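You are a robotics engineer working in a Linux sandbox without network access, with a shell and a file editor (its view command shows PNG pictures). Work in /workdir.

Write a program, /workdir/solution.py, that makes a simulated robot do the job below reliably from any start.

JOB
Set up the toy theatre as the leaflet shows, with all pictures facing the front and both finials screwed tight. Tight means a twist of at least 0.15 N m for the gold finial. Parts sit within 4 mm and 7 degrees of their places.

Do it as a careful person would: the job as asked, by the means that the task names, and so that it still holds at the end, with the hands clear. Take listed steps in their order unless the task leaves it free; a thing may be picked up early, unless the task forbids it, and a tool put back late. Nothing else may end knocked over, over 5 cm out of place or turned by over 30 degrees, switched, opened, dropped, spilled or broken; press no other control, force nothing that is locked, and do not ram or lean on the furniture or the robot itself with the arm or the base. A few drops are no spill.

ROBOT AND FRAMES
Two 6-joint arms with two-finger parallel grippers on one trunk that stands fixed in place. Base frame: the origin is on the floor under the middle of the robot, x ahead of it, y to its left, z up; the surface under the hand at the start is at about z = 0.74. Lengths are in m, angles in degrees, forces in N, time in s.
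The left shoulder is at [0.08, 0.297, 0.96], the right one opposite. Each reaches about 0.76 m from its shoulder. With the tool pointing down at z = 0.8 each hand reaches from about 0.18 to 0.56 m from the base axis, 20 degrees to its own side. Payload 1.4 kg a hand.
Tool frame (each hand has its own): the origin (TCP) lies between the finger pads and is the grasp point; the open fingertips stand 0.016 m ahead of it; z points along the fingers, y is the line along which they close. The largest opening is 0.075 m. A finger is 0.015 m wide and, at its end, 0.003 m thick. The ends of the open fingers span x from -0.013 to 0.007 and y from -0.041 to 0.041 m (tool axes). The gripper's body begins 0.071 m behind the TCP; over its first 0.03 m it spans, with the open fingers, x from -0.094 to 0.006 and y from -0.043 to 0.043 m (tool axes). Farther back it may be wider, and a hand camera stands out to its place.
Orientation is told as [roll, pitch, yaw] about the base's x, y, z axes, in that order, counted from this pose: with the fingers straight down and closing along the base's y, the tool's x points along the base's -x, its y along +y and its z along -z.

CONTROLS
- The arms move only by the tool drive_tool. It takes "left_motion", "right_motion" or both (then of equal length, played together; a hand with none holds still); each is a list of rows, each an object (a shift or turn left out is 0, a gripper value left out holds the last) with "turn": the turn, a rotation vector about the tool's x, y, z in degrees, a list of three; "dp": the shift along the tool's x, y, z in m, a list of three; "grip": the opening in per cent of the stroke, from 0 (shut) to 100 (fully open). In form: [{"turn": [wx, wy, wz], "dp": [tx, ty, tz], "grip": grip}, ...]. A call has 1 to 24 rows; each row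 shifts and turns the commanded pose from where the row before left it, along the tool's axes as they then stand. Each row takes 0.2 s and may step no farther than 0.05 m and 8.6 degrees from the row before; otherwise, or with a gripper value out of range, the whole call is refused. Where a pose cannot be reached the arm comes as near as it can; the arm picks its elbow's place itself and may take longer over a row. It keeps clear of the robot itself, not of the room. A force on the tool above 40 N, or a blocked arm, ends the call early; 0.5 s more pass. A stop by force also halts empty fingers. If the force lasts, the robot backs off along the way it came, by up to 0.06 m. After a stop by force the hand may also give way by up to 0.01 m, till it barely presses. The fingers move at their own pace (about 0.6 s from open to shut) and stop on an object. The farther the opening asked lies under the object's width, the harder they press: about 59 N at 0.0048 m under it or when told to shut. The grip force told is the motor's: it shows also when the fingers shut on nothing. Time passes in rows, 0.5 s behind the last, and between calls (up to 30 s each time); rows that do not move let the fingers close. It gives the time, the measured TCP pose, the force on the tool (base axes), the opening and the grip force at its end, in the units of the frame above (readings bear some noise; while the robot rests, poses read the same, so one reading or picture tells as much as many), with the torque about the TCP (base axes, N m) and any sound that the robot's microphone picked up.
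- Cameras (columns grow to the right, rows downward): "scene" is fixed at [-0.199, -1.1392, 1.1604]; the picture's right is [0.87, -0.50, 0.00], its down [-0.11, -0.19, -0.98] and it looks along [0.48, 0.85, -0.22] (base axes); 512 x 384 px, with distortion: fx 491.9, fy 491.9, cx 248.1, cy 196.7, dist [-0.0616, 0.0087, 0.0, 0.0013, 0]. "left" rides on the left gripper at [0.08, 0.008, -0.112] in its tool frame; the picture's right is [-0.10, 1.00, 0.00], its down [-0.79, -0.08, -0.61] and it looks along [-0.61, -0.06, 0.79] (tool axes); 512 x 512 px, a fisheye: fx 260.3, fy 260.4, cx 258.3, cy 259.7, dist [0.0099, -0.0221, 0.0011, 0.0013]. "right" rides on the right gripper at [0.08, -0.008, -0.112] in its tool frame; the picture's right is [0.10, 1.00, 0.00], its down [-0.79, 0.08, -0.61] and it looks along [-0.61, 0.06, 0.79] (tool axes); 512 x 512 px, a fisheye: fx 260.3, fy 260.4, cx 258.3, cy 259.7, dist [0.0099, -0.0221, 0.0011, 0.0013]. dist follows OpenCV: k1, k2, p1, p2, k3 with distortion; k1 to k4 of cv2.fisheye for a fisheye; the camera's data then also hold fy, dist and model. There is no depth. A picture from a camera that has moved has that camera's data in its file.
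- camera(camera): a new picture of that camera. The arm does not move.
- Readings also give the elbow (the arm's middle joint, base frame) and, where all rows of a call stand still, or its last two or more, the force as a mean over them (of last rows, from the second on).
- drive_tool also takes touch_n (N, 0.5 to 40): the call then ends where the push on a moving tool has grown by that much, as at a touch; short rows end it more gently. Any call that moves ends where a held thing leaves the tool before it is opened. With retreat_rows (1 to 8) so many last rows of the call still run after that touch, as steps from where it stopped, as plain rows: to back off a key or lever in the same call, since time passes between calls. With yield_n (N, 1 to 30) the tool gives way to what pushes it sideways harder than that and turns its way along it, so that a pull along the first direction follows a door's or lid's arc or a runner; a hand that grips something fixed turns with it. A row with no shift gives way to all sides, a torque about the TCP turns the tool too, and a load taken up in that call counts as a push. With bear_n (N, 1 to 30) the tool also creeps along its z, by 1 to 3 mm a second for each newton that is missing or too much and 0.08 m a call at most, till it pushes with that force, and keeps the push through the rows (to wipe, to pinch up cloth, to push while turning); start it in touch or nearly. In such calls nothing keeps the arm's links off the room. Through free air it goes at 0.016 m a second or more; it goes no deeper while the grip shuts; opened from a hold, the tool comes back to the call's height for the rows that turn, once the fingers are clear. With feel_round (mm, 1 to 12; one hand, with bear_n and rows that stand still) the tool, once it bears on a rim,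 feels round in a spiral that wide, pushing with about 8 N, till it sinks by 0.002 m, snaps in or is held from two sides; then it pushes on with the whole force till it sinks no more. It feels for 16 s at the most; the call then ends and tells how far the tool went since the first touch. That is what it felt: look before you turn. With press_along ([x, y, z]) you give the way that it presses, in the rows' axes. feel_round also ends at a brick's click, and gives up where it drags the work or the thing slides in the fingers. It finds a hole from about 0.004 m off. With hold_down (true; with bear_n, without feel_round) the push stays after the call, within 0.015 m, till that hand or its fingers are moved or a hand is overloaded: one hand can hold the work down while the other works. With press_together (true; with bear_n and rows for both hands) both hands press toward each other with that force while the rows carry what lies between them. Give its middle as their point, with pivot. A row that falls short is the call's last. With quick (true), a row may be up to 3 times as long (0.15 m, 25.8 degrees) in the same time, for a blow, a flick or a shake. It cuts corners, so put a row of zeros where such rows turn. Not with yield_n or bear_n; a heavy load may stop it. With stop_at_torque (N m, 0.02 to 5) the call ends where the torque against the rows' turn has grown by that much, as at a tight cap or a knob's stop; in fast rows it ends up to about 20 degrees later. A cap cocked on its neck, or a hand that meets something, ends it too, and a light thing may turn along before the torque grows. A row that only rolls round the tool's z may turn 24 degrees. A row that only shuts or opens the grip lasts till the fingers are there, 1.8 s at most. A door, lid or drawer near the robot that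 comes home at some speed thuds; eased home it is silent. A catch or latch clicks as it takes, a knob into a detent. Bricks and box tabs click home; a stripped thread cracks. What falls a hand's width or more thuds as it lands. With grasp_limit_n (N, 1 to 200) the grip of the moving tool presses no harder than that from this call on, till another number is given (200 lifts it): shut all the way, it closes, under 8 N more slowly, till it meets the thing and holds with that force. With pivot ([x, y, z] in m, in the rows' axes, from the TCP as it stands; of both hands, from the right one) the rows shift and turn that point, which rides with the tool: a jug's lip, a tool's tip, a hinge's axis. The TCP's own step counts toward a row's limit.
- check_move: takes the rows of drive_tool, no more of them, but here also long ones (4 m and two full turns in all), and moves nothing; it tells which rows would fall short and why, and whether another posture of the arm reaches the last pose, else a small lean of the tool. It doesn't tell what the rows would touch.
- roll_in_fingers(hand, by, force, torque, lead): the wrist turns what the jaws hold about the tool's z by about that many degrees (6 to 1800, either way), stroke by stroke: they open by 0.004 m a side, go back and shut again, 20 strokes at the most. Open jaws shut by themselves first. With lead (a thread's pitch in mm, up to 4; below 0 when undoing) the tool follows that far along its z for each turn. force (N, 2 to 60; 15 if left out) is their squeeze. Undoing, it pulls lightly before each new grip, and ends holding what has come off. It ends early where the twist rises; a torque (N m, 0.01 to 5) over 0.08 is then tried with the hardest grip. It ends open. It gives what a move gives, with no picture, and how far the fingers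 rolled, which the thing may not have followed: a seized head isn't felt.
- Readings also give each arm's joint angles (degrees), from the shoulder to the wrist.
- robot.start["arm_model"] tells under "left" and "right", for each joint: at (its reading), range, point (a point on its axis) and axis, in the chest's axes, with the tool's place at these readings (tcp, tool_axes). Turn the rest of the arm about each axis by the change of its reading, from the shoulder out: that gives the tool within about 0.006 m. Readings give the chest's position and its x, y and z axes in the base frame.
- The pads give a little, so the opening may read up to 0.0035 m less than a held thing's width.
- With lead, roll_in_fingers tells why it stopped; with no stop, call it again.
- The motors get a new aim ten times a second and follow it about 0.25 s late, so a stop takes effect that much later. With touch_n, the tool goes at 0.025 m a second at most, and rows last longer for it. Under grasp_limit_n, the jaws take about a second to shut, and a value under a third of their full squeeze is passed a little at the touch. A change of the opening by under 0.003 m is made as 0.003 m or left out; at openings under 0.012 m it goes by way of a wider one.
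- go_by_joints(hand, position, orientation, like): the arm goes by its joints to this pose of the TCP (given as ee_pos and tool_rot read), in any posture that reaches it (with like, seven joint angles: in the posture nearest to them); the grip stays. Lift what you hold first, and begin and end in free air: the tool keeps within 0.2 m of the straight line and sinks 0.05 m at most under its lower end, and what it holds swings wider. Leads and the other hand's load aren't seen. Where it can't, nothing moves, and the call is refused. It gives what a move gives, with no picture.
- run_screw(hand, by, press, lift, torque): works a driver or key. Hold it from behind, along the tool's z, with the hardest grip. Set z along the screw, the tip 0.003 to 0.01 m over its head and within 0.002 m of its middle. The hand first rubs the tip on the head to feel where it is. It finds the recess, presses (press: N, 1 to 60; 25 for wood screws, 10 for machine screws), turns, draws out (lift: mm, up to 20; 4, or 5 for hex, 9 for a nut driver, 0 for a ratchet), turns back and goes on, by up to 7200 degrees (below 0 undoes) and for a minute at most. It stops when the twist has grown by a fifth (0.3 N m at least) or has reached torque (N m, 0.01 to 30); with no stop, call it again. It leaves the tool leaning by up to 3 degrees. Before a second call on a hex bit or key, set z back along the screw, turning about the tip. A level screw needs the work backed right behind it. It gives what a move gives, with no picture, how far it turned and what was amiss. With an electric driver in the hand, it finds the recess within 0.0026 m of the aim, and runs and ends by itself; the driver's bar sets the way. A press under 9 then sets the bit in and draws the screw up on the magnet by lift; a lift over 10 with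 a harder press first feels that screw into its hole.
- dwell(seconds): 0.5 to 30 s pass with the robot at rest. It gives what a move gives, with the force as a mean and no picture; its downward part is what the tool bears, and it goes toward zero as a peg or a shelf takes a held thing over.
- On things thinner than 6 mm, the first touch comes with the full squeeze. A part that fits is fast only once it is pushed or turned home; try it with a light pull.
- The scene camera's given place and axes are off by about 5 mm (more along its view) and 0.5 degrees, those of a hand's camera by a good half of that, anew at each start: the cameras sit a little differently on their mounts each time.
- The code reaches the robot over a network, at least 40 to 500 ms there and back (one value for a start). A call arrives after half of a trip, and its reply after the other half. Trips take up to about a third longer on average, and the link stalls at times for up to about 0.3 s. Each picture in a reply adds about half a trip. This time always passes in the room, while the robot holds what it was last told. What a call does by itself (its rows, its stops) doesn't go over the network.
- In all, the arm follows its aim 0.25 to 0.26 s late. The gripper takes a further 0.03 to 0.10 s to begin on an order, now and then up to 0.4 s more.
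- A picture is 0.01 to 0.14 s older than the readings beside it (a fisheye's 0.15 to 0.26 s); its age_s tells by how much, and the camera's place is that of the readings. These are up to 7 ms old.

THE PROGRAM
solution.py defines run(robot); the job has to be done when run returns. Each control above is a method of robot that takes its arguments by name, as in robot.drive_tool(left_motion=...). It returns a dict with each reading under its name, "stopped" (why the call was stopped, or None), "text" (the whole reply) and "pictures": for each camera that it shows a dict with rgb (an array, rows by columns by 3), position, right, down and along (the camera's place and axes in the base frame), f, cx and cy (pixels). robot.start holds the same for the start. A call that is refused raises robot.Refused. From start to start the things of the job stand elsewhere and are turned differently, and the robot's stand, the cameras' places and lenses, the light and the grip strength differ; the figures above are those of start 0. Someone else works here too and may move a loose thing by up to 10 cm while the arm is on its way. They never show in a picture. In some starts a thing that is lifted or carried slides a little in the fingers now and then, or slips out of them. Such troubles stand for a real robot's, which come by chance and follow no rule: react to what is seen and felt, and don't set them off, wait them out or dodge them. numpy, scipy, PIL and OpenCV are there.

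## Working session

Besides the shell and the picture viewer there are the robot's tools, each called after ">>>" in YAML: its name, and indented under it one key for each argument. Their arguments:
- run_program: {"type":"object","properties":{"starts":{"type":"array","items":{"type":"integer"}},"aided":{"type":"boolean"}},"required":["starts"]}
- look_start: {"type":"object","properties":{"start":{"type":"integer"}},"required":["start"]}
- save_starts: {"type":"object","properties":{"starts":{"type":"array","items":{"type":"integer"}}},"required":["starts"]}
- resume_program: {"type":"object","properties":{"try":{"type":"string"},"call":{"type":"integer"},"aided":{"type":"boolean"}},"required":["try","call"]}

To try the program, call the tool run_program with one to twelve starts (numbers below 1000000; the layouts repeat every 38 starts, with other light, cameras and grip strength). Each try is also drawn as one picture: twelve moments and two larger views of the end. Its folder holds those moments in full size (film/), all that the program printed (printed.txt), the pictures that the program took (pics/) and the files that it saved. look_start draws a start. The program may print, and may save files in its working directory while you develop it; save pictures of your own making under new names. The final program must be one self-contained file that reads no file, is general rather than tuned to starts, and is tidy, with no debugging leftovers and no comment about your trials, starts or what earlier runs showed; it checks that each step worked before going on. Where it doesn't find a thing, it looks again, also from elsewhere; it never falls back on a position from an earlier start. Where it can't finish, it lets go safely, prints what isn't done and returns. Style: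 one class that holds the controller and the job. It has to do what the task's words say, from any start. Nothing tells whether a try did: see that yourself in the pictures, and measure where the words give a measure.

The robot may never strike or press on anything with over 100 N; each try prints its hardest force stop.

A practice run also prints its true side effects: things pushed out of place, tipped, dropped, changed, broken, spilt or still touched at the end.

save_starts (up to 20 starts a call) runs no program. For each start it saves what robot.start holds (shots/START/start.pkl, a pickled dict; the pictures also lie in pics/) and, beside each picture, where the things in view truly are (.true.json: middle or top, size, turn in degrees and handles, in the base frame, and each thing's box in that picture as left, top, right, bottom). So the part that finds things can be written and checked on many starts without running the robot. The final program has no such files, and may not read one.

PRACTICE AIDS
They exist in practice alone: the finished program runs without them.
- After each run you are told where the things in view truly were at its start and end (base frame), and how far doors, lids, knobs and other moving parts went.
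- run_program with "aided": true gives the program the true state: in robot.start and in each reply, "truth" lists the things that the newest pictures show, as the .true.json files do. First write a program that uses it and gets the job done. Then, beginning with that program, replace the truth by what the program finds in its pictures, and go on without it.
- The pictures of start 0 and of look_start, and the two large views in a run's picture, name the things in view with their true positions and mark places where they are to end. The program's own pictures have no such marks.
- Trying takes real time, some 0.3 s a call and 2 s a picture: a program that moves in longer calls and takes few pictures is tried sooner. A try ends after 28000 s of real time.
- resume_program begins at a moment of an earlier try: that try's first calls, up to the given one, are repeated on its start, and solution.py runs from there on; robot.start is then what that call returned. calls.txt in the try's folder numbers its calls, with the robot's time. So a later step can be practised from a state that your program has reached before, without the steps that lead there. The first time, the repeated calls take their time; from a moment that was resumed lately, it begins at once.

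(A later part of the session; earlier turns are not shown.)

View /workdir/tmp/a.png

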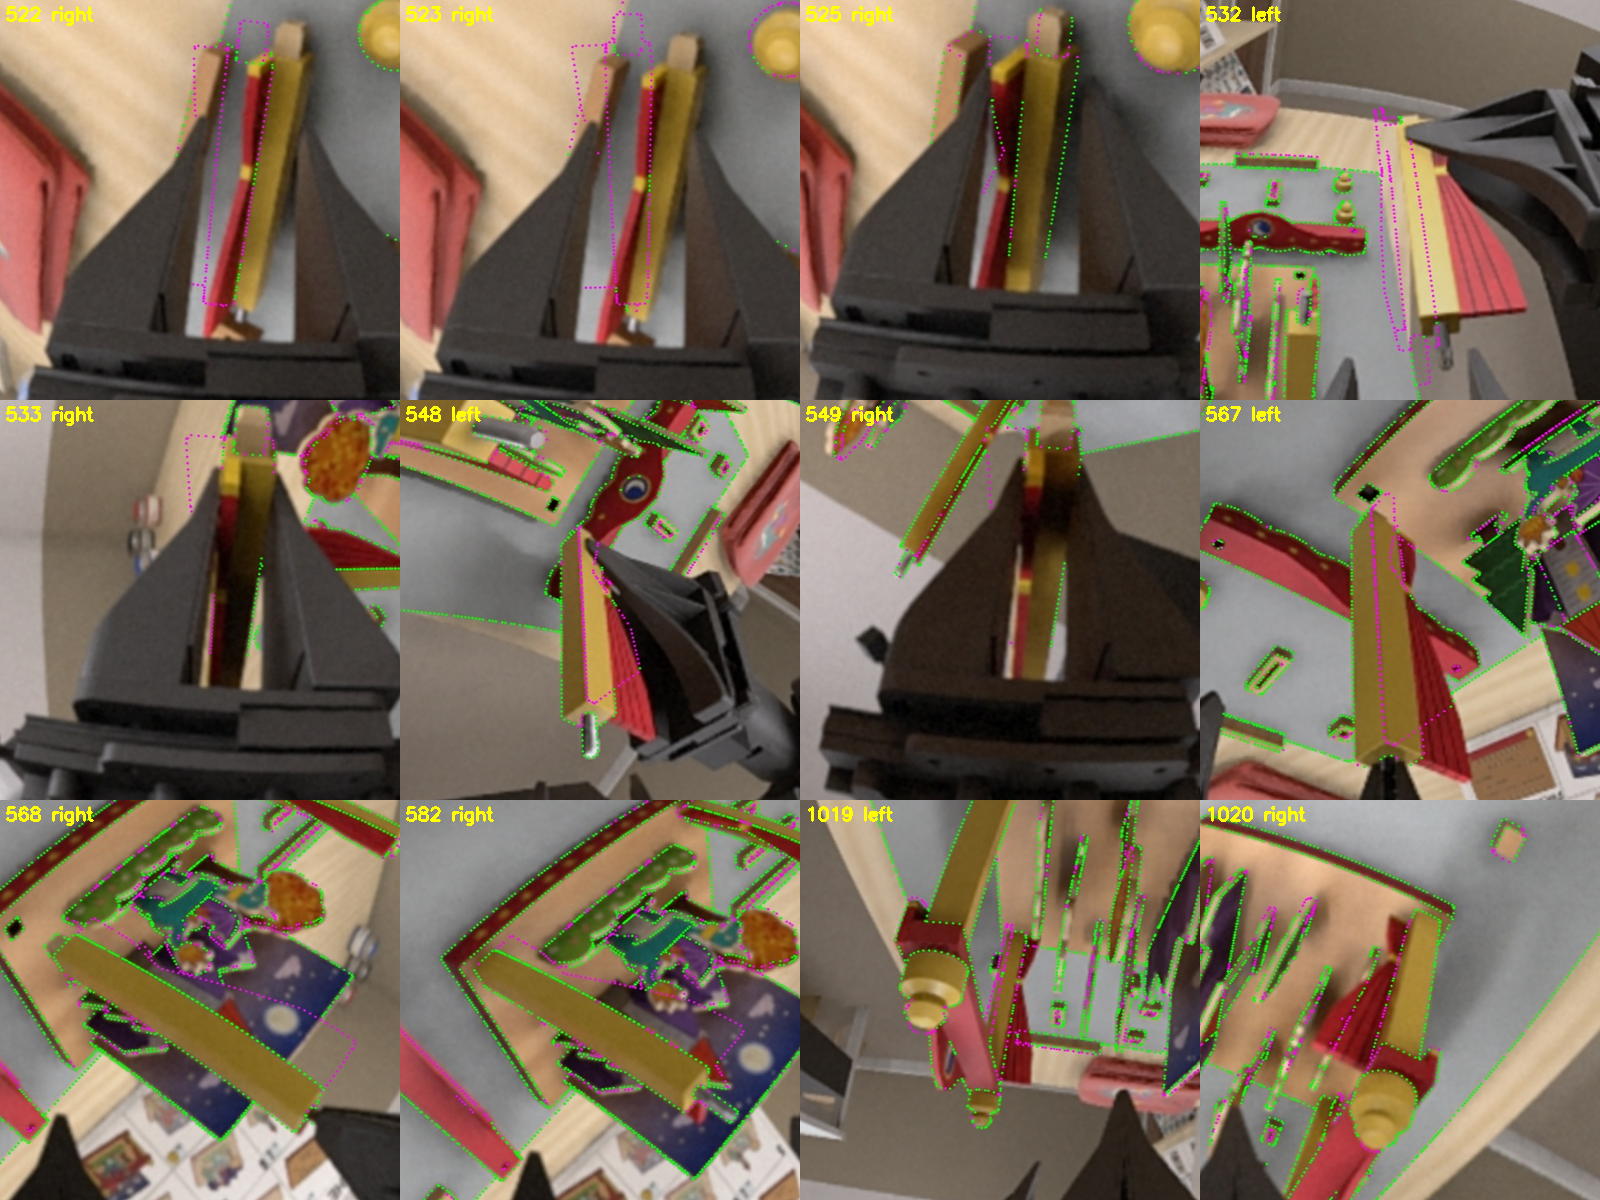

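```bash
cd /workdir && wc -l dev/*.py && cat dev/job.py
```

```text
   241 dev/arm.py
    98 dev/base.py
    23 dev/dbg.py
   155 dev/find.py
   111 dev/harness.py
  1072 dev/job.py
   144 dev/kit.py
    50 dev/mfit.py
    32 dev/off.py
   125 dev/plan.py
    34 dev/quick.py
    21 dev/replay.py
   409 dev/see.py
     9 dev/truth.py
    50 dev/vis.py
  2574 total
from plan import *


# ---------------------------------------------------------------- the controller and the job

DETOUR_COST = 2.0  # of a handover, and at least of any other extra move
FAIR_COST = 6.0  # a dearer plan is worth rearranging things for
FIRM_TWIST, ENOUGH_TWIST = 0.27, 0.2  # N m on a finial
FINIAL_OPENING = 0.036
THREAD_HEIGHT = 5.8 * MM  # how far a finial runs down its stud
SURVEYS = (  # stretches of the board and the table round it (x, y in mm): where things usually lie, then the rest
    (((-190, 60), (-420, -160)), ((-20, 190), (-420, -160)), ((-200, 60), (-200, 100)), ((-20, 170), (-200, 100))),
    (((-200, 30), (-200, 150)), ((-200, 150), (120, 420)), ((-150, 200), (-520, -300))),
    (((60, 200), (-200, 200)), ((-200, 150), (-420, -100)), ((-200, 150), (0, 350))),
)


class TheatreBuilder:
    def __init__(self, robot):
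        self.robot = robot
        self.chance = np.random.default_rng(0)
        self.hands = [make_hand(name, robot.start) for name in ('left', 'right')]
        self.left, self.right = self.hands
        self.board = frame('board', None, pose((0.6, 0, TABLE_HEIGHT + 24 * MM)), board_model())
        self.stage = frame('stage', self.board, pose(), stage_model())
        self.table = frame('table', self.board, pose(), table_model())
        self.parts = make_parts()
        self.setbacks = (RuntimeError, robot.Refused)
        self.optics = {}

    def other(self, hand):
        return self.right if hand is self.left else self.left

    def holder(self, part):
        return next((hand for hand in self.hands if hand.held is part), None)

    def nodes(self):
        return [self.board, self.stage, self.table] + [part for part in self.parts if part.parent is not None]

    # ------------------------------------------------------------ moving

    def call(self, control, **arguments):
        reply = getattr(self.robot, control)(**arguments)
        for hand in self.hands:
            take_readings(hand, reply)
        return reply

    def drive(self, hand, aims, **options):
        """Commands the hand through these poses; says whether it stopped short, which only an option may make it do."""
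        rows = []
        for aim in aims:
            whole = twist_to(hand.aim, aim)
            for left in range(int(max(length(whole[:3]) / 0.048, length(whole[3:]) / (8.5 * DEG))) + 1, 0, -1):
                step = twist_to(hand.aim, aim) / left
                shift, turn = step[:3].round(4), (step[3:] / DEG).round(2)
                rows.append({'dp': shift.tolist(), 'turn': turn.tolist()})
                hand.aim = nudge(hand.aim, np.r_[shift, turn * DEG])
        for start in range(0, len(rows), 24):
            reply = self.call('drive_tool', **{hand.name + '_motion': rows[start:start + 24]}, **options)
            if reply['stopped']:
                hand.aim = hand.read
                if not options:
                    raise RuntimeError(reply['stopped'])
                return True
        return False

    def glide(self, hand, aim, step):
        """Moves the command along a straight line and lets the arm settle."""
        twist = twist_to(hand.aim, aim)
        count = int(max(length(twist[:3]) / step, length(twist[3:]) / (step * 4))) + 1
        self.drive(hand, nudge(hand.aim, np.r_[1:count + 1, count][:, None] / count * twist))

    def move(self, hand, goal, step=0.006):
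        """Moves the tool along a straight line to a true pose, leading each joint by its friction."""
        joints, lags = joints_for(hand, goal)[0], lags_of(hand)
        pace = np.clip((joints - hand.joints) / (0.15 * DEG), -1, 1)
        self.glide(hand, to_links(hand, joints + pace * JOINT_LAGS + (1 - np.abs(pace)) * lags).tool, step)

    def settle(self, hand, goal):
        """Moves the tool a short way to a true pose, and makes up for it if it comes to rest beside that."""
        aim = goal
        for _ in range(3):
            miss = goal[:3, 3] - hand.tool.pose[:3, 3]
            if length(miss) < 1.5 * MM:
                break
            self.move(hand, aim, 0.004)
            aim = shifted(aim, 0.7 * np.clip(goal[:3, 3] - hand.tool.pose[:3, 3], -3 * MM, 3 * MM))

    def sweep(self, hand, tools, **options):
        """Moves the tool through true poses that lie close together; says whether it stopped short."""
        joints = joints_for(hand, tools)[0]
        pace = np.clip(np.diff(joints, axis=0, prepend=hand.joints[None]) / (0.15 * DEG), -1, 1)
        aims = to_links(hand, joints + pace * JOINT_LAGS).tool
        return self.drive(hand, [*aims, aims[-1], aims[-1]], **options)

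    def set_opening(self, hand, opening):
        self.call('drive_tool', **{hand.name + '_motion': [{'grip': float(np.clip(opening / 0.075, 0, 1) * 100)}]})

    def room(self, without=()):
        """What the arms have to keep clear of; a cutout that is lost may still stand in its rack."""
        lost = [frame(part.name, self.board, part.homes[0], part.model) for part in self.parts
                if part.kind == 'cutout' and part.parent is None]
        skin = np.concatenate([apply(world(node), node.model.skin) for node in self.nodes() + lost
                               if not any(node is other for other in (self.table, self.left.held, self.right.held, *without))])
        return Thing(board=self.board.pose, table=world(self.table),
                     things=cKDTree(skin[skin[:, 2] > TABLE_HEIGHT + 5 * MM], balanced_tree=False))

    def balls(self, hand):
        """Balls that fill the gripper and what it holds."""
        return gripper_balls(hand.opening, apply(inverse(hand.tool.pose) @ world(hand.held), hand.held.model.skin)
                             if hand.held else ())

    def body(self, hand):
        return arm_balls(hand, hand.joints[None], hand.tool.pose[None], self.balls(hand))

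    def crossing(self, hand, tools):
        """How far the hand would reach across the other one at these poses."""
        return hand.side * (self.other(hand).tool.pose[1, 3] - tools[..., 1, 3])

    def route(self, hand, goal):
        """Joint angles along a free way to the true pose; None if there is none."""
        room, gripper, other = self.room(), self.balls(hand), self.body(self.other(hand))
        ends = np.array([hand.joints, joints_for(hand, goal)[0]])
        tips = true_tool(hand, ends)[:, :3, 3]

        def gaps(joints):
            balls = arm_balls(hand, joints, true_tool(hand, joints), gripper)
            return np.minimum(gaps_in(room, *balls), gaps_between(*balls, other) - 0.012)

        end_gaps = gaps(ends)

        def free(joints):
            near = end_gaps + 0.3 * cdist(true_tool(hand, joints)[:, :3, 3], tips) - 1.5 * MM
            return gaps(joints) > np.minimum(0.02, near.min(1))

        wander = np.linspace(0.04, 0.2, 900)[:, None]
        tools = true_tool(hand, ends[0] + np.clip(self.chance.uniform(-0.4, 1.4, wander.shape), 0, 1) * (ends[1] - ends[0]))
        tools = nudge(tools, self.chance.normal(0, 3 * wander * (0, 0, 0, 1, 1, 1)))
        tools[:, :3, 3] += self.chance.normal((-0.3, 0, 1), 0.7, (len(tools), 3)) * wander
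        stops, spare = joints_for(hand, tools)
        return connect(ends, stops[spare > 3 * DEG], free, self.chance)

    def travel(self, hand, goal):
        """Takes the tool round all known things to a true pose; says whether it got there."""
        way = self.route(hand, goal)
        if way is None:
            return False
        steps = twist_to(*(to_links(hand, joints).tool for joints in (way[:-1], way[1:])))
        rows = np.r_[0, np.cumsum(np.max([length(steps[:, :3]) / 0.04, length(steps[:, 3:]) / (7.5 * DEG),
                                          np.abs(np.diff(way, axis=0)).max(1) / (9 * DEG)], 0) + 1e-9)]
        count = int(rows[-1]) + 3
        pace = np.minimum(1, 0.38 * np.minimum(np.arange(count) + 1, count - np.arange(count)))
        joints = np.array([np.interp(np.cumsum(pace) / pace.sum() * rows[-1], rows, angles) for angles in way.T]).T
        self.drive(hand, to_links(hand, joints).tool)
        return True

    # ------------------------------------------------------------ looking

    def view_of(self, hand, picture):
        blinds = [node for each in self.hands for node in (each.tool, *each.fingers)]
        self.optics[hand.name] = view = make_view(picture, hand.eye, blinds)
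        view.hand = hand
        return view

    def snap(self, hand):
        return self.view_of(hand, self.robot.camera(camera=hand.name)['pictures'][hand.name])

    def align(self, views, loose=(), stage_doubt=(0.5, 0.2)):
        """Fits the hands that took the views, the stage and the loose nodes (node, uncertainty) to the pictures.

        The result tells whether the pictures bore the fit out; if not, nothing is changed."""
        free = [(view.hand.tool, tool_doubt(view.hand)) for view in views] + [(self.stage, spread_flat(*stage_doubt)), *loose]
        before = [node.pose for node, _ in free]
        wanted = [self.board, self.stage] + [node for node, _ in loose if node is not self.board]
        result = fit(views, self.nodes(), wanted, free)
        result.good = all(count > 80 and share > 0.45 for count, share in result.by_view)
        if not result.good:
            for (node, _), place in zip(free, before):
                node.pose = place
            return result
        for k, view in enumerate(views):
            own = slice(6 * k, 6 * k + 6)
            learn_errors(view.hand, free[k][1], result.values[own], result.covariance[own, own])
        return result

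    def keep(self, view):
        """The view as it stays when the hands move on."""
        return Thing(**{**vars(view), 'eye': frozen(view.eye), 'blinds': [frozen(node) for node in view.blinds]})

    def aim(self, hand, points, distance, elevation, apart=(), avoid=()):
        """Takes the hand to where its camera sees the points from about this distance and elevation.

        It prefers directions that differ from those of the cameras 'apart', and leaves room for the arms 'avoid'."""
        target = points.mean(0)
        azimuths, slopes, rolls, ups, sides = self.chance.uniform((-150, 15, -70, 8, -25), (150, 85, 70, 42, 25), (9000, 5)).T * DEG
        ranges = distance * (1 + self.chance.random(len(slopes)) ** 2)
        sights = spin(azimuths[:, None] * Z) @ spin(slopes[:, None] * Y)
        cameras = pose(target - ranges[:, None] * sights[:, :, 0], sights @ spin(rolls[:, None] * X)
                       @ spin(sides[:, None] * Z - ups[:, None] * Y) @ np.c_[Y, Z, X])
        tools = cameras @ inverse(hand.eye.pose)
        joints, spare = joints_for(hand, tools)
        costs = (((slopes - elevation) / (25 * DEG)) ** 2 + (np.hypot(ups - 22 * DEG, sides) / (25 * DEG)) ** 2
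                 + 0.3 * np.abs(rolls) + 4 * np.log(ranges / distance) + 1.5 * length((joints - hand.joints) * JOINT_LEVERS)
                 + 30 * np.maximum(self.crossing(hand, tools), 0))
        for place in apart:
            costs += 2.5 * np.exp(-(length(sights[:, :, 0] - unit(target - place)) / 0.6) ** 2)
        order = np.argsort(costs)
        order = order[spare[order] > 5 * DEG]
        room, gripper, resting_at, offers = self.room(), self.balls(hand), hand.tool.pose, []
        lens = self.optics[hand.name]
        for some in np.split(order, range(30, len(order), 30)):
            if len(some) == 0 or len(offers) > 2 and costs[some[0]] > sorted(offers)[0][0]:
                break
            balls = arm_balls(hand, joints[some], tools[some], gripper)
            gaps = np.min([gaps_in(room, *balls)] + [gaps_between(*balls, arm) - 0.025
                                                      for arm in (self.body(self.other(hand)), *avoid)], 0)
            for k in some[gaps > 0.024]:
                hand.tool.pose = tools[k]
                pixels = project(lens, points)
                depths = look_along(lens, pixels, self.nodes())[2]
                seen = in_picture(lens, pixels, 15) & (depths > length(points - cameras[k, :3, 3]) - 0.025)
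                offers.append((costs[k] + 6 * (1 - seen.mean()), k))
        hand.tool.pose = resting_at
        return any(self.travel(hand, tools[k]) for _, k in sorted(offers)[:3])

    def look(self, hands, loose=()):
        """Takes pictures and fits the scene to them; a fit that fails is tried again with more doubt."""
        for stage_doubt in ((0.5, 0.2), (3.5, 1.2), (8, 3), (20, 8)):
            views = [self.snap(hand) for hand in hands]
            result = self.align(views, loose, stage_doubt)
            if result.good:
                break
            for hand in hands:
                hand.doubts = hand.doubts + np.diag(ERROR_SIZES ** 2) / 4
        result.views = [self.keep(view) for view in views]
        if result.good and not shows(result, self.stage):
            self.refit(self.stage, result, world(self.stage), spread_flat(15, 8), 0.25)
        return result

    def refit(self, node, result, guess, doubt, margin):
        """Fits the node alone to the result's views from this pose on; it stays there if it shows better by the margin."""
        name, before, node.pose = node.name, node.pose, inverse(world(node.parent)) @ guess
        trial = fit(result.views, self.nodes(), [node], [(node, doubt)])
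        if trial.share[name] > result.share[name] + margin and trial.count[name] > 0.7 * result.count[name]:
            result.share[name], result.count[name] = trial.share[name], trial.count[name]
        else:
            node.pose = before

    # ------------------------------------------------------------ finding things

    def board_in(self, view, hints):
        """The board's pose in the axes of the tool that took the view; None if the view doesn't show it."""
        floor = frame('floor', None, pose(TABLE_HEIGHT * Z), shape(box((150, 900), (-700, 700), (5, 6), 'table', exact=False)))
        patch = shape(box((-84, 84), (-114, 114), (0, 18), 'red', 'wood'), box((-120, 120), (-150, 150), (0, 0.1), 'board'))
        places = suggest(backdrop(view, [floor]), patch, [Z], np.arange(-30, 31, 6) * DEG, 2)
        tool, offers = view.hand.tool, [(0, None)]
        for guess in [place @ pose(18 * MM * Z) for _, place in places] + hints:
            with supposing((self.board, None, guess), (self.stage, self.board, pose()), (tool, None, tool.pose)):
                for doubt in (2, 1, 0.5):
                    free = [(tool, min(doubt, 1) * tool_doubt(view.hand)), (self.board, doubt * spread_flat(12, 2.5))]
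                    result = fit([view], self.nodes(), [self.board, self.stage], free)
                if result.share['stage'] > 0.5 and result.share['board'] > 0.45:
< truncated lines 280-782 >
..."""How far the part's feet are from their places, in the stage's axes."""
        return (apply(world(part), part.feet) - apply(self.target(part), part.feet)) @ world(self.stage)[:3, :3]

    def threaded(self, part):
        """Whether the part is a finial that stands free on its stud."""
        return part.kind == 'finial' and not self.holder(part) and (np.abs(self.misses(part)) < (0.006, 0.006, 0.01)).all()

    def seated(self, part):
        misses = self.misses(part)
        turn = spin_of((inverse(self.target(part)) @ world(part))[:3, :3]) * (1, 1, part.kind != 'finial')
        return np.abs(misses[:, 2]).max() < 3.5 * MM and length(misses[:, :2]).max() < 4 * MM and length(turn) < 6 * DEG

    def above(self, part, height):
        """The pose of the tool that holds the part at this height over its place."""
        return shifted(self.target(part), height * Z) @ inverse(part.pose)

    def stand_by(self, part, hand, tools):
        """Sends the other hand to watch the part's place, clear of these poses of the tool; returns the hands that see it."""
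        watcher = self.other(hand)
        middles, radii = arm_balls(hand, joints_for(hand, tools)[0], tools, self.balls(hand))
        points = np.r_[apply(self.target(part), part.feet) + part.depth * Z, apply(world(part), part.model.skin[::200])]
        self.shut_idle(watcher)
        if self.aim(watcher, points, 0.19, 35 * DEG, [world(hand.eye)[:3, 3]], [(each[None], radii) for each in middles]):
            return [hand, watcher]
        self.park(watcher)
        return [hand]

    def touch(self, part, hand, hands, offset, look):
        """Lifts the part a little and sets it straight down, aiming this far from its place; returns where its feet come to rest."""
        def aimed(height):
            return shifted(self.above(part, height), world(self.stage)[:3, :2] @ offset[:2])

        self.move(hand, aimed(part.depth + 7 * MM), 0.004)
        if look:
            self.watch(part, hands)
        self.move(hand, aimed(offset[2]), 0.002)
        self.watch(part, hands)
        return self.misses(part)

    def press_home(self, part, hand, hands):
        """Presses the part down, rocking it if it sticks; says whether it went in."""
        angles = np.arange(24)[:, None] * 30 * DEG
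        for press, rock in ((4, 0), (4, 2.5), (10, 4)):
            if rock:
                rocks = pose((rock * spin(angles * Z) @ X - press * Z) * MM, spin(0.4 * rock * DEG * np.sin(1.5 * angles) * Z))
                self.sweep(hand, self.target(part) @ rocks @ inverse(part.pose))
            self.move(hand, self.above(part, -press * MM), 0.002)
            self.watch(part, hands)
            if self.misses(part)[:, 2].max() < 2.5 * MM:
                break
        return self.misses(part)[:, 2].max() < part.depth / 2

    def peck(self, part, hand, hands):
        """Sets the part lightly on its opening till it goes in, learning from each miss and trying round about.

        A finial sinks so little that it first stands beside its bore on the stud, to show the height of a miss."""
        aim, sunk, drift = (part.depth - 3.5 * MM) * Z, part.depth - 1.5 * MM, np.zeros(3)
        if part.kind == 'finial':
            inward = -7 * MM * np.sign(part.place[1, 3]) * Y
            rim = np.clip(self.touch(part, hand, hands, aim + inward, True)[0, 2], *around(part.depth, 2.5 * MM))
            aim, sunk = (rim - 5 * MM) * Z, rim - 1.4 * MM
        for attempt in range(22):
            offset = 0.55 * MM * np.sqrt(max(attempt - 2, 0)) * spin(2.4 * attempt * Z) @ X - drift / (attempt + 0.7)
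            misses = self.touch(part, hand, hands, aim + offset, part.bearers or attempt % 4 == 0)
            drift += np.clip(misses.mean(0) * (1, 1, 0) - offset, -3 * MM, 3 * MM)
            if misses[:, 2].max() < sunk and length(misses[:, :2]).max() < 6 * MM:
                if part.kind == 'finial' or self.press_home(part, hand, hands):
                    return
                sunk -= 0.4 * MM
        if part.kind == 'finial':
            turns = self.stroke(hand, part, inverse(part.pose))
            self.sweep(hand, self.target(part) @ pose(part.depth * Z) @ turns[len(turns) // 6::-1] @ inverse(part.pose))
        raise RuntimeError(f"the {part.name} doesn't go in")

    def insert(self, part, hand):
        """Carries the part to its place and puts it in, or on its stud; returns the hands that see it."""
        turns = np.eye(4)[None]
        if part.kind == 'finial':
            turns = self.stroke(hand, part, inverse(part.pose))
            if len(turns) == 0:
                raise RuntimeError(f"the {hand.name} hand can't turn the {part.name}")
            start = inverse(turns[len(turns) // 6])
            part.pose, turns = part.pose @ start, turns[::4] @ start
        goal = self.above(part, part.depth)
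        self.reach(hand, shifted(goal, self.standoff(hand, goal, Z) * Z))
        self.glance(hand)
        hands = self.stand_by(part, hand, self.target(part) @ turns @ inverse(part.pose))
        self.watch(part, hands, 2)
        for height in np.arange(self.misses(part)[:, 2].min() - 0.022, part.depth + 0.013, -0.022):
            self.move(hand, self.above(part, height))
            self.watch(part, hands)
        self.peck(part, hand, hands)
        return hands

    def regrip(self, part, hand, tool):
        """Shuts the fingers on the finial at this pose, or a little higher if they meet the arch as well."""
        for lift in (0, 2 * MM, 4 * MM):
            self.settle(hand, shifted(tool, lift * Z))
            self.squeeze(hand, hand.width, part.name)
            if hand.opening < hand.width:
                return
            self.set_opening(hand, FINIAL_OPENING)
        raise RuntimeError(f"the fingers don't get a clean hold on the {part.name}")

    def tighten(self, part, hand, tools):
        """Turns the finial through these poses, step by step, till it resists firmly; says whether it does."""
        def twist_at(tool):
            self.sweep(hand, tool[None])
            return hand.twist

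        frictions = ndimage.median_filter([twist_at(tool) for tool in tools[1:]], 3, mode='mirror')
        self.sweep(hand, tools[::-1])
        self.regrip(part, hand, tools[0])
        twists = []
        for tool, friction in zip(tools[1:], frictions):
            twists.append(twist_at(tool) - friction)
            if twists[-1] > FIRM_TWIST or np.sum(np.array(twists) > ENOUGH_TWIST) == 6:
                return True
        return False

    def screw(self, part, hand, hands):
        """Runs the finial that the hand holds on its stud down, stroke by stroke, and tightens it."""
        def stroke(press):
            stray = np.clip(self.misses(part)[0], (-3 * MM, -3 * MM, 0), (3 * MM, 3 * MM, THREAD_HEIGHT))
            return self.target(part) @ pose(stray - press * Z) @ turns @ grip

        def nearest(tools):
            return length(twist_to(hand.tool.pose, tools)[:, 3:]).argmin()

        grip = inverse(part.pose)
        turns = self.stroke(hand, part, grip)
        attach(part, self.stage)
        hand.held = None
        resists = self.sweep(hand, stroke(3 * MM)[nearest(stroke(0)):], stop_at_torque=0.12)
        for count in range(800 // len(turns)):
            self.set_opening(hand, FINIAL_OPENING)
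            self.sweep(hand, stroke(0)[nearest(stroke(0))::-1])
            if resists or count % 2 == 0:
                self.watch(part, hands)
            if not resists:
                self.regrip(part, hand, stroke(0)[0])
                resists = self.sweep(hand, stroke(1.5 * MM)[1:], stop_at_torque=0.12)
            elif self.tighten(part, hand, stroke(0)[:11]):
                self.set_opening(hand, FINIAL_OPENING)
                return
            else:
                resists = False
        raise RuntimeError(f"the {part.name} doesn't get tight")

    # ------------------------------------------------------------ the job

    def install(self, part):
        """Takes the part from wherever it is to its place, and checks that it sits there."""
        if part.parent is None:
            raise RuntimeError(f"the {part.name} isn't found")
        held = self.holder(part)
        if held or part.kind == 'finial' or not self.seated(part):
            threaded = self.threaded(part)
            cost, holds = self.plan(part)
            for _ in range(3):
                if cost < FAIR_COST or held or threaded or not self.make_way(part, cost):
                    break
                cost, holds = self.plan(part)
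            if not holds:
                if held:
                    self.put_away(part)
                raise RuntimeError(f'no hand can take the {part.name} to its place')
            hand = holds[-1].hand
            if not held:
                self.take(part, holds[0])
            if threaded:
                self.park(self.other(hand))
                hands = [hand]
            else:
                if not held:
                    self.withdraw(holds[0].hand)
                for giver, taker in zip(holds, holds[1:]):
                    self.hand_over(part, giver.hand, taker)
                hands = self.insert(part, hand)
            if part.kind == 'finial':
                self.screw(part, hand, hands)
            else:
                self.move(hand, self.above(part, 0), 0.002)
                self.let_go(hand, self.stage)
            self.withdraw(hand)
            self.watch(part, hands)
            if not self.seated(part):
                raise RuntimeError(f"the {part.name} doesn't sit right")
        attach(part, self.stage)
        part.done = True

    def put_away(self, part):
        """Sets the held part down on a free spot, on a side that it rests on if the hand can manage that."""
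        hand = self.holder(part)
        grip = Thing(poses=inverse(part.pose)[None], widths=np.array([hand.width]), costs=np.zeros(1))
        room = self.room()
        for ups in (part.rests, [world(part)[2, :3]]):
            for spot in self.free_spots(part, ups):
                if grip_costs(hand, part, grip, spot, room, 4.5 * MM)[0] < np.inf:
                    return self.set_down(hand, spot)
        raise RuntimeError(f'there is no place to put the {part.name} down')

    def recover(self, part):
        """Frees the hands after a setback and finds the loose parts again."""
        near = [apply(world(each), each.model.middle) for each in self.parts
                if each.parent and (each is part or self.holder(each))]
        for hand in self.hands:
            if hand.held and hand.opening < hand.width / 2:
                hand.held.parent, hand.held = None, None
            if not hand.held and hand.squeeze > 5 and hand.opening > 1.5 * MM:
                self.set_opening(hand, hand.opening + 9 * MM)
        for hand in sorted(self.hands, key=lambda hand: hand.held is not None):
            self.withdraw(hand)
            if hand.held and hand.held is not part:
                self.put_away(hand.held)
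        if not (part and self.holder(part)):
            self.search([each for each in self.parts if not self.holder(each)
                         and (each is part or each.parent is None or each in self.scattered())], near)

    def persist(self, action, *part):
        """Does a step of the job, recovering from setbacks a few times."""
        for attempt in range(5):
            try:
                if attempt:
                    self.recover(*part or [None])
                return action(*part)
            except self.setbacks as setback:
                print('setback:', setback)
        raise RuntimeError('giving up')

    def misplaced(self, part):
        """Whether the part lies on the stage, or will be out of reach once the scenery stands."""
        x, y, _ = apply(inverse(world(self.stage)) @ world(part), part.model.skin).T
        behind = part.kind != 'finial' and ((x > 0) & (np.abs(y) < 0.2)).any()
        return ((np.abs(x) < 0.08) & (np.abs(y) < 0.11)).any() or behind and self.outlook(part) > 2 * FAIR_COST

    def clear_stage(self):
        for part in self.scattered():
            if part.parent is not None and self.misplaced(part) and not self.shelve(part):
                if self.swing_board(np.inf, lambda: self.shelf(part)[0]) and part.parent is not None:
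                    self.shelve(part)

    def next_part(self):
        """The first part that isn't installed; of the two posts, one that can be taken, and the upper one."""
        waiting = [part for part in self.parts if not part.done]
        posts = [part for part in waiting if part.kind == 'post' and part.parent is not None]
        if waiting[0].kind != 'post' or len(posts) < 2:
            return waiting[0]
        return min(posts, key=lambda post: (self.plan(post)[0] == np.inf, -apply(world(post), post.model.middle)[2]))

    def inspect(self):
        """Looks the theatre over, from other sides too if need be, and takes back the parts that don't sit right."""
        doubtful = self.parts
        for elevation in (30, 50, 15):
            for part in doubtful:
                part.parent, part.pose = self.stage, part.place
            hands = self.face_stage(elevation * DEG)
            result = self.look(hands, [(part, self.doubt(part, hands, 1)) for part in doubtful])
            doubtful = [part for part in doubtful if not (result.good and shows(result, part) and self.seated(part))]
            if not doubtful:
                return
        for part in doubtful:
            part.done = False
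        self.search(doubtful)

    def stand_down(self):
        for hand in self.hands:
            with suppress(*self.setbacks):
                if hand.held or hand.squeeze < 5:
                    self.withdraw(hand)
                if hand.held:
                    self.put_away(hand.held)
        with suppress(*self.setbacks):
            self.return_board()
        for hand in self.hands:
            with suppress(*self.setbacks):
                self.park(hand)

    def prepare(self):
        self.find_board()
        for part in self.parts:
            part.grips = make_grips(part)
            if part.homes:
                part.parent, part.pose = self.board, part.homes[0]
        self.search(self.scattered())
        self.persist(self.clear_stage)

    def assemble(self):
        while not all(part.done for part in self.parts):
            self.persist(self.install, self.next_part())
        self.persist(self.return_board)
        self.persist(self.inspect)

    def build(self):
        try:
            self.prepare()
            self.assemble()
            if not all(part.done for part in self.parts):
                self.assemble()
        except self.setbacks as setback:
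            print(setback)
        self.stand_down()
        undone = [part.name for part in self.parts if not part.done]
        print('Not done: ' + ', '.join(undone) if undone else 'The theatre is set up.')


def run(robot):
    TheatreBuilder(robot).build()
```

```bash
cd /workdir && sed -n 278,535p dev/job.py
```

```text
            if place is not None:
                seen[view.hand.name] = view.hand, place
                values = least_squares(lambda values: np.concatenate(errors(values)), (0.45, 0, 0)).x
                hints = [level(values + (0, 0, turn * DEG)) for turn in (0, -5, 5)]
        if seen:
            for (hand, _), error in zip(seen.values(), errors(values)):
                learn_errors(hand, tool_doubt(hand), error, 0.1 * np.eye(6))
                hand.tool.pose = true_tool(hand, hand.joints)
            self.board.pose = level(values)
        return len(seen)

    def find_board(self):
        """Finds the board in the first pictures, or else in new ones; the table stays where it is from then on."""
        views = [self.view_of(hand, self.robot.start['pictures'][hand.name]) for hand in self.hands]
        for view in views:
            fit([view], view.hand.fingers, view.hand.fingers, [(view.eye, spread(3, 0.3))])
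        if self.lock_on_board(views) < 2:
            self.seek_board()
        self.table.parent, self.table.pose = None, self.board.pose

    def seek_board(self):
        """Looks for the board with both hands from above."""
        counts = []
        for x, y in ((0.33, 0.2), (0.38, 0.14), (0.27, 0.3)):
            for hand in self.hands:
                self.shut_idle(hand)
                self.travel(hand, pose((x, y * hand.side, TABLE_HEIGHT + 0.26), spin(-15 * DEG * Y) @ TOOL_DOWN))
            counts.append(self.lock_on_board([self.snap(hand) for hand in self.hands]))
            if counts[-1] == 2:
                return
        if not any(counts):
            raise RuntimeError("the board with the stage isn't found")

    def locate(self, parts, views):
        """Puts these parts where the views show them; returns those that they don't show."""
        usual = [(part, self.board.pose @ home) for part in parts for home in part.homes]
        last = [(part.guide, world(part)) for part in parts if part.parent is not None]
        for part in parts:
            part.parent = None
        known, missing = self.nodes(), list(parts)
        backs = [backdrop(view, known) for view in views]
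        offers = [(*weigh(views, known, part.model, place), part) for part, place in usual]
        for first in {id(part.guide): part for part in parts}.values():
            seen = [weigh(views, known, guide, place) for guide, place in last if guide is first.guide]
            for _, place in seen + sightings(backs, known, first.guide, first.ups)[:8]:
                offers += [(*reading, part) for part in parts if part.guide is first.guide
                           for reading in readings_of(views, known, part, place)]
        while offers:
            score, place, part = max(offers, key=lambda offer: offer[0])
            if score < 0.75:
                break
            if part.kind == 'finial' and place[2, 2] > 0.9:
                place = pose(place[:3, 3])
            part.parent = self.board if over_board(apply(inverse(self.board.pose) @ place, part.model.middle), 0) else self.table
            part.pose = inverse(part.parent.pose) @ place
            missing.remove(part)
            offers = [(*weigh(views, self.nodes(), other.model, there), other)
                      if worth > 0.55 and length(there[:3, 3] - place[:3, 3]) < part.model.radius + other.model.radius
                      else (worth, there, other) for worth, there, other in offers
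                      if other is not part and not clash(part, place, other, there)]
        return missing

    def scan(self, xs, ys, apart):
        """A view of this stretch of the board (mm) from another side than the views 'apart'; or none."""
        points = apply(self.board.pose, np.mgrid[xs[0]:xs[1]:5j, ys[0]:ys[1]:5j, -15:0:1j].reshape(3, -1).T * MM)
        for hand in sorted(self.hands, key=lambda hand: (hand.held is not None, hand.side * (-100 - np.mean(ys)))):
            self.shut_idle(hand)
            if self.aim(hand, points, 0.3, 65 * DEG, [view.eye.pose[:3, 3] for view in apart]):
                result = self.look([hand])
                return result.views if result.good else []
        return []

    def search(self, parts, near=()):
        """Finds these parts: it looks round the points 'near', and at more and more of the table."""
        views = []
        first = [(around(x, 110), around(y, 110)) for x, y, _ in apply(inverse(self.board.pose), np.reshape(near, (-1, 3))) / MM]
        for stretches in ((*first, *SURVEYS[0]), (*first, *SURVEYS[1]), SURVEYS[2]):
            for xs, ys in stretches:
                views += self.scan(xs, ys, views)
            if not views:
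                self.seek_board()
                continue
            parts = self.locate(parts, views)
            if not parts:
                break

    def scattered(self):
        """The parts that are still to be installed and don't stand in racks."""
        return [part for part in self.parts if part.kind != 'cutout' and not part.done]

    # ------------------------------------------------------------ choosing holds

    def target(self, part):
        """The part's place on the stage; for a part that other parts bear, as these stand."""
        strays = np.array([apply(bearer.pose @ inverse(bearer.place) @ part.place, foot) - apply(part.place, foot)
                           for bearer, foot in zip(part.bearers, part.feet) if bearer.parent is self.stage] or [0 * Z])
        slant = (strays[-1, 0] - strays[0, 0]) / 0.2
        return world(self.stage) @ shifted(part.place, strays.mean(0) * (1, 1, 0)) @ turned(slant * Z)

    def stroke(self, hand, part, grip):
        """The longest clockwise turn, in steps, through which the hand can take the finial on its stud with this grip."""
        turns = turned(-np.arange(0, 720, 6)[:, None] * DEG * Z)
        tools = self.target(part) @ turns @ grip
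        joints, spare = joints_for(hand, tools)
        free = (spare > 4 * DEG) & (joints_for(hand, shifted(tools, 0.025 * Z))[1] > 2 * DEG)
        balls = arm_balls(hand, joints[free], tools[free], gripper_balls(FINIAL_OPENING))
        free[free] = gaps_in(self.room([part]), *balls, 4 * MM) > 1.5 * MM
        runs = ndimage.label(free)[0]
        return turns[free & (runs == np.bincount(runs, free).argmax())]

    def goal_costs(self, hand, part, grips):
        place = self.target(part)
        slants = np.arccos(np.clip(-(place @ grips.poses)[:, 2, 2], -1, 1))
        if part.kind != 'finial':
            return grip_costs(hand, part, grips, place, self.room([part]), 4.5 * MM) + (slants / (50 * DEG)) ** 2
        _, firsts, kinds = np.unique(np.round(grips.poses[:, 2, :3], 2), return_index=True, return_inverse=True, axis=0)
        steps = np.array([len(self.stroke(hand, part, grip)) for grip in grips.poses[firsts]])[kinds.ravel()]
        return np.where((steps > 12) & (slants < 50 * DEG), grips.costs + 50 / (steps + 1) + (slants / (25 * DEG)) ** 2, np.inf)

    def source_costs(self, hand, part, grips):
        """What each grip costs where the part lies, and the best approach to it: the fingers' slack and their skew.

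        A long part that lies loose rolls into line as skewed fingers shut."""
        loose = part.kind in ('post', 'arch') and world(part)[2, 2] < 0.93
        ways = [(7 * MM, 0, 0), (3 * MM, 0, 2)] + [(7 * MM, angle * DEG, (angle / 18) ** 2) for angle in (-12, 12, -24, 24) if loose]
        slacks, angles, _ = np.transpose(ways)
        rolls = turned(np.outer(angles, Z if part.kind == 'post' else Y))
        skews, room = pose(grips.middles) @ rolls[:, None] @ pose(-grips.middles), self.room([part])
        costs = np.array([grip_costs(hand, part, grips, world(part), room, slack, skew) + np.where(grips.rolls | (angle == 0), extra, np.inf)
                          for skew, (slack, angle, extra) in zip(skews, ways)])
        return costs.min(0), [(slacks[way], skews[way, k]) for k, way in enumerate(costs.argmin(0))]

    def meeting(self, part, giver, taker):
        """A pose in the air at which the part can pass from one hold to the other; None if there is none."""
        if part.kind == 'finial' or not holds_agree(giver, taker, part.model):
            return None
        axes = Rotation.random(12000, random_state=self.chance).as_matrix()
        spot = np.array([min(0.36, self.board.pose[0, 3] - 0.12), self.board.pose[1, 3] / 2, TABLE_HEIGHT + 0.13])
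        strays = self.chance.normal((0, 0, 0.03), (0.04, 0.06, 0.04), (len(axes), 3))
        places = pose(spot + strays - axes @ (giver.pose[:3, 3] + taker.pose[:3, 3]) / 2, axes)
        costs = length(strays) / 0.1
        for hold in (giver, taker):
            spare = to_joints(hold.hand, places @ hold.pose)[1]
            costs += np.where(spare > 10 * DEG, 3 * np.exp(-np.abs(spare) / (15 * DEG)), np.inf)
        room = self.room([part])
        for k in np.argsort(costs)[:min(25, np.isfinite(costs).sum())]:
            arms, gaps = [], []
            for hold in (giver, taker):
                tools = places[k] @ hold.pose @ pose(np.array([0 * Z, -0.05 * Z]))
                joints, spare = joints_for(hold.hand, tools)
                load = apply(inverse(hold.pose), part.model.skin)
                gaps += [gaps_in(room, *arm_balls(hold.hand, joints, tools, gripper_balls(hold.width + 0.02, load))) - 0.02,
                         spare - 5 * DEG]
                arms.append(arm_balls(hold.hand, joints, tools, PALM_BALLS))
            if np.min(gaps) > 0 and min(gaps_between(*arms[0], arms[1]).min(), gaps_between(*arms[1], arms[0]).min()) > 0.015:
                return places[k]

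    def plan(self, part):
        """The cheapest chain of holds that takes the part to the stage, and the poses at which it changes hands."""
        grips = part.grips
        ends = {hand.name: self.goal_costs(hand, part, grips) for hand in self.hands}
        firsts = []
        for hand in self.hands:
            if hand.held is part:
                now = Thing(poses=inverse(part.pose)[None], widths=np.array([hand.width]), costs=np.zeros(1))
                firsts.append((shortlist(hand, now, now.costs, 1)[0], 0, self.goal_costs(hand, part, now)[0]))
            elif part is not self.other(hand).held:
                costs, approaches = self.source_costs(hand, part, grips)
                for hold in shortlist(hand, grips, costs, 10) + shortlist(hand, grips, costs + ends[hand.name], 2):
                    hold.slack, hold.skew = approaches[hold.index]
                    firsts.append((hold, costs[hold.index], ends[hand.name][hold.index] - grips.costs[hold.index]))
        lasts = {hand.name: shortlist(hand, grips, ends[hand.name], 12) for hand in self.hands}
        middles = {hand.name: shortlist(hand, grips, grips.costs + self.chance.random(len(grips.costs)), 40) for hand in self.hands}
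        chains = []
        for first, cost, rest in firsts:
            own, other = first.hand.name, self.other(first.hand).name
            chains.append((cost + rest, [first]))
            chains += [(cost + DETOUR_COST + ends[other][last.index], [first, last]) for last in lasts[other]]
            chains += [(cost + 2 * DETOUR_COST + grips.costs[middle.index] + ends[own][last.index], [first, middle, last])
                       for middle in middles[other] for last in lasts[own][:4]]
        meetings = {}
        for cost, holds in sorted(chains, key=lambda chain: chain[0]):
            if cost == np.inf:
                break
            for giver, taker in zip(holds, holds[1:]):
                if (id(giver), id(taker)) not in meetings:
                    meetings[id(giver), id(taker)] = self.meeting(part, giver, taker)
                taker.meeting = meetings[id(giver), id(taker)]
                if taker.meeting is None:
                    break
            else:
                return cost, holds
        return np.inf, []

    def outlook(self, part):
        """What the part will cost to install once the parts before it stand on the stage."""
        with supposing(*[(each, self.stage, each.place) for each in self.parts[:self.parts.index(part)]
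                         if each.parent is not self.stage and not each.kind == part.kind == 'finial']):
            return self.plan(part)[0]

    def free_spots(self, part, ups):
        """Poses in which the part can rest on the board, clear of other things; those near its place come first."""
        spots = pose(self.chance.uniform((-0.17, -0.36, -0.018), (0.12, 0.36, -0.018), (9000, 3)),
                     spin(self.chance.integers(12, size=(9000, 1)) * 30 * DEG * Z))
        spots = spots @ np.resize([resting(part.model, up) for up in ups], spots.shape)
        skins = apply(spots, part.model.skin[thin_out(part.model.skin, 0.01)])
        inside = over_board(skins, 5 * MM).all(1)
        gaps = self.room([part]).things.query(apply(self.board.pose, skins[inside]), distance_upper_bound=0.1)[0].min(1)
        spots = spots[inside][gaps > 9 * MM]
        spots = spots[np.argsort(length(spots[:, :2, 3] - part.place[:2, 3]) - 6 * np.minimum(gaps[gaps > 9 * MM], 0.035))]
        sides = spots[:, :3, 0] * (part.kind != 'finial')
        return self.board.pose @ spots[thin_out(np.c_[spots[:, :2, 3] / 0.04, sides], 1)]

    def shelf(self, part):
        """The best way to put the part aside: what that and installing it from there cost, the hold and the spot."""
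        offers, room, spots = [], self.room([part]), self.free_spots(part, part.rests)[:60]
        for hand in self.hands:
            takes, approaches = self.source_costs(hand, part, part.grips)
            some = np.argsort(takes)[:min(400, np.isfinite(takes).sum())]
            grips = Thing(poses=part.grips.poses[some], widths=part.grips.widths[some], costs=takes[some])
            for spot in spots if len(some) else ():
                costs = grip_costs(hand, part, grips, spot, room, 7 * MM)
                if costs.min() < np.inf:
                    hold = shortlist(hand, grips, costs, 1)[0]
                    hold.slack, hold.skew = approaches[some[hold.index]]
                    offers.append((costs.min() + 10 * length(spot[:2, 3] - self.target(part)[:2, 3]), costs.min(), hold, spot))
        ways = []
        for _, cost, hold, spot in sorted(offers, key=lambda offer: offer[0])[:12]:
            with supposing((part, self.board, inverse(self.board.pose) @ spot)):
                ways.append((cost + self.outlook(part), hold, spot))
            if sum(way[0] < np.inf for way in ways) == 4:
                break
        return min(ways, key=lambda way: way[0], default=(np.inf, None, None))

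    def swung(self, hand, pull):
        """The board's pose once this hand has pulled its handle so far: it swings about the other handle."""
        pivot = pose(-hand.side * HANDLE_Y * Y)
        return self.board.pose @ pivot @ turned(hand.side * pull / (2 * HANDLE_Y) * Z) @ inverse(pivot)

    def pulled(self, hand):
        """How much nearer to the robot the handle on this side is than it was at first."""
        return -apply(inverse(self.table.pose) @ self.board.pose, hand.side * HANDLE_Y * Y)[0]

    # ------------------------------------------------------------ handling

    def shut_idle(self, hand):
        if hand.held is None and hand.opening > 2 * MM:
            self.set_opening(hand, 0)

    def park(self, hand):
        """Takes the hand out of the way to its own side; says whether it got there."""
        spots = [pose((x, y * hand.side, TABLE_HEIGHT + z), TOOL_DOWN) for x, y, z in ((0.27, 0.36, 0.23), (0.22, 0.45, 0.2))]
        if any(self.travel(hand, spot) for spot in spots):
            return True
        self.withdraw(hand)
        return any(self.travel(hand, spot) for spot in spots)

    def reach(self, hand, goal):
```

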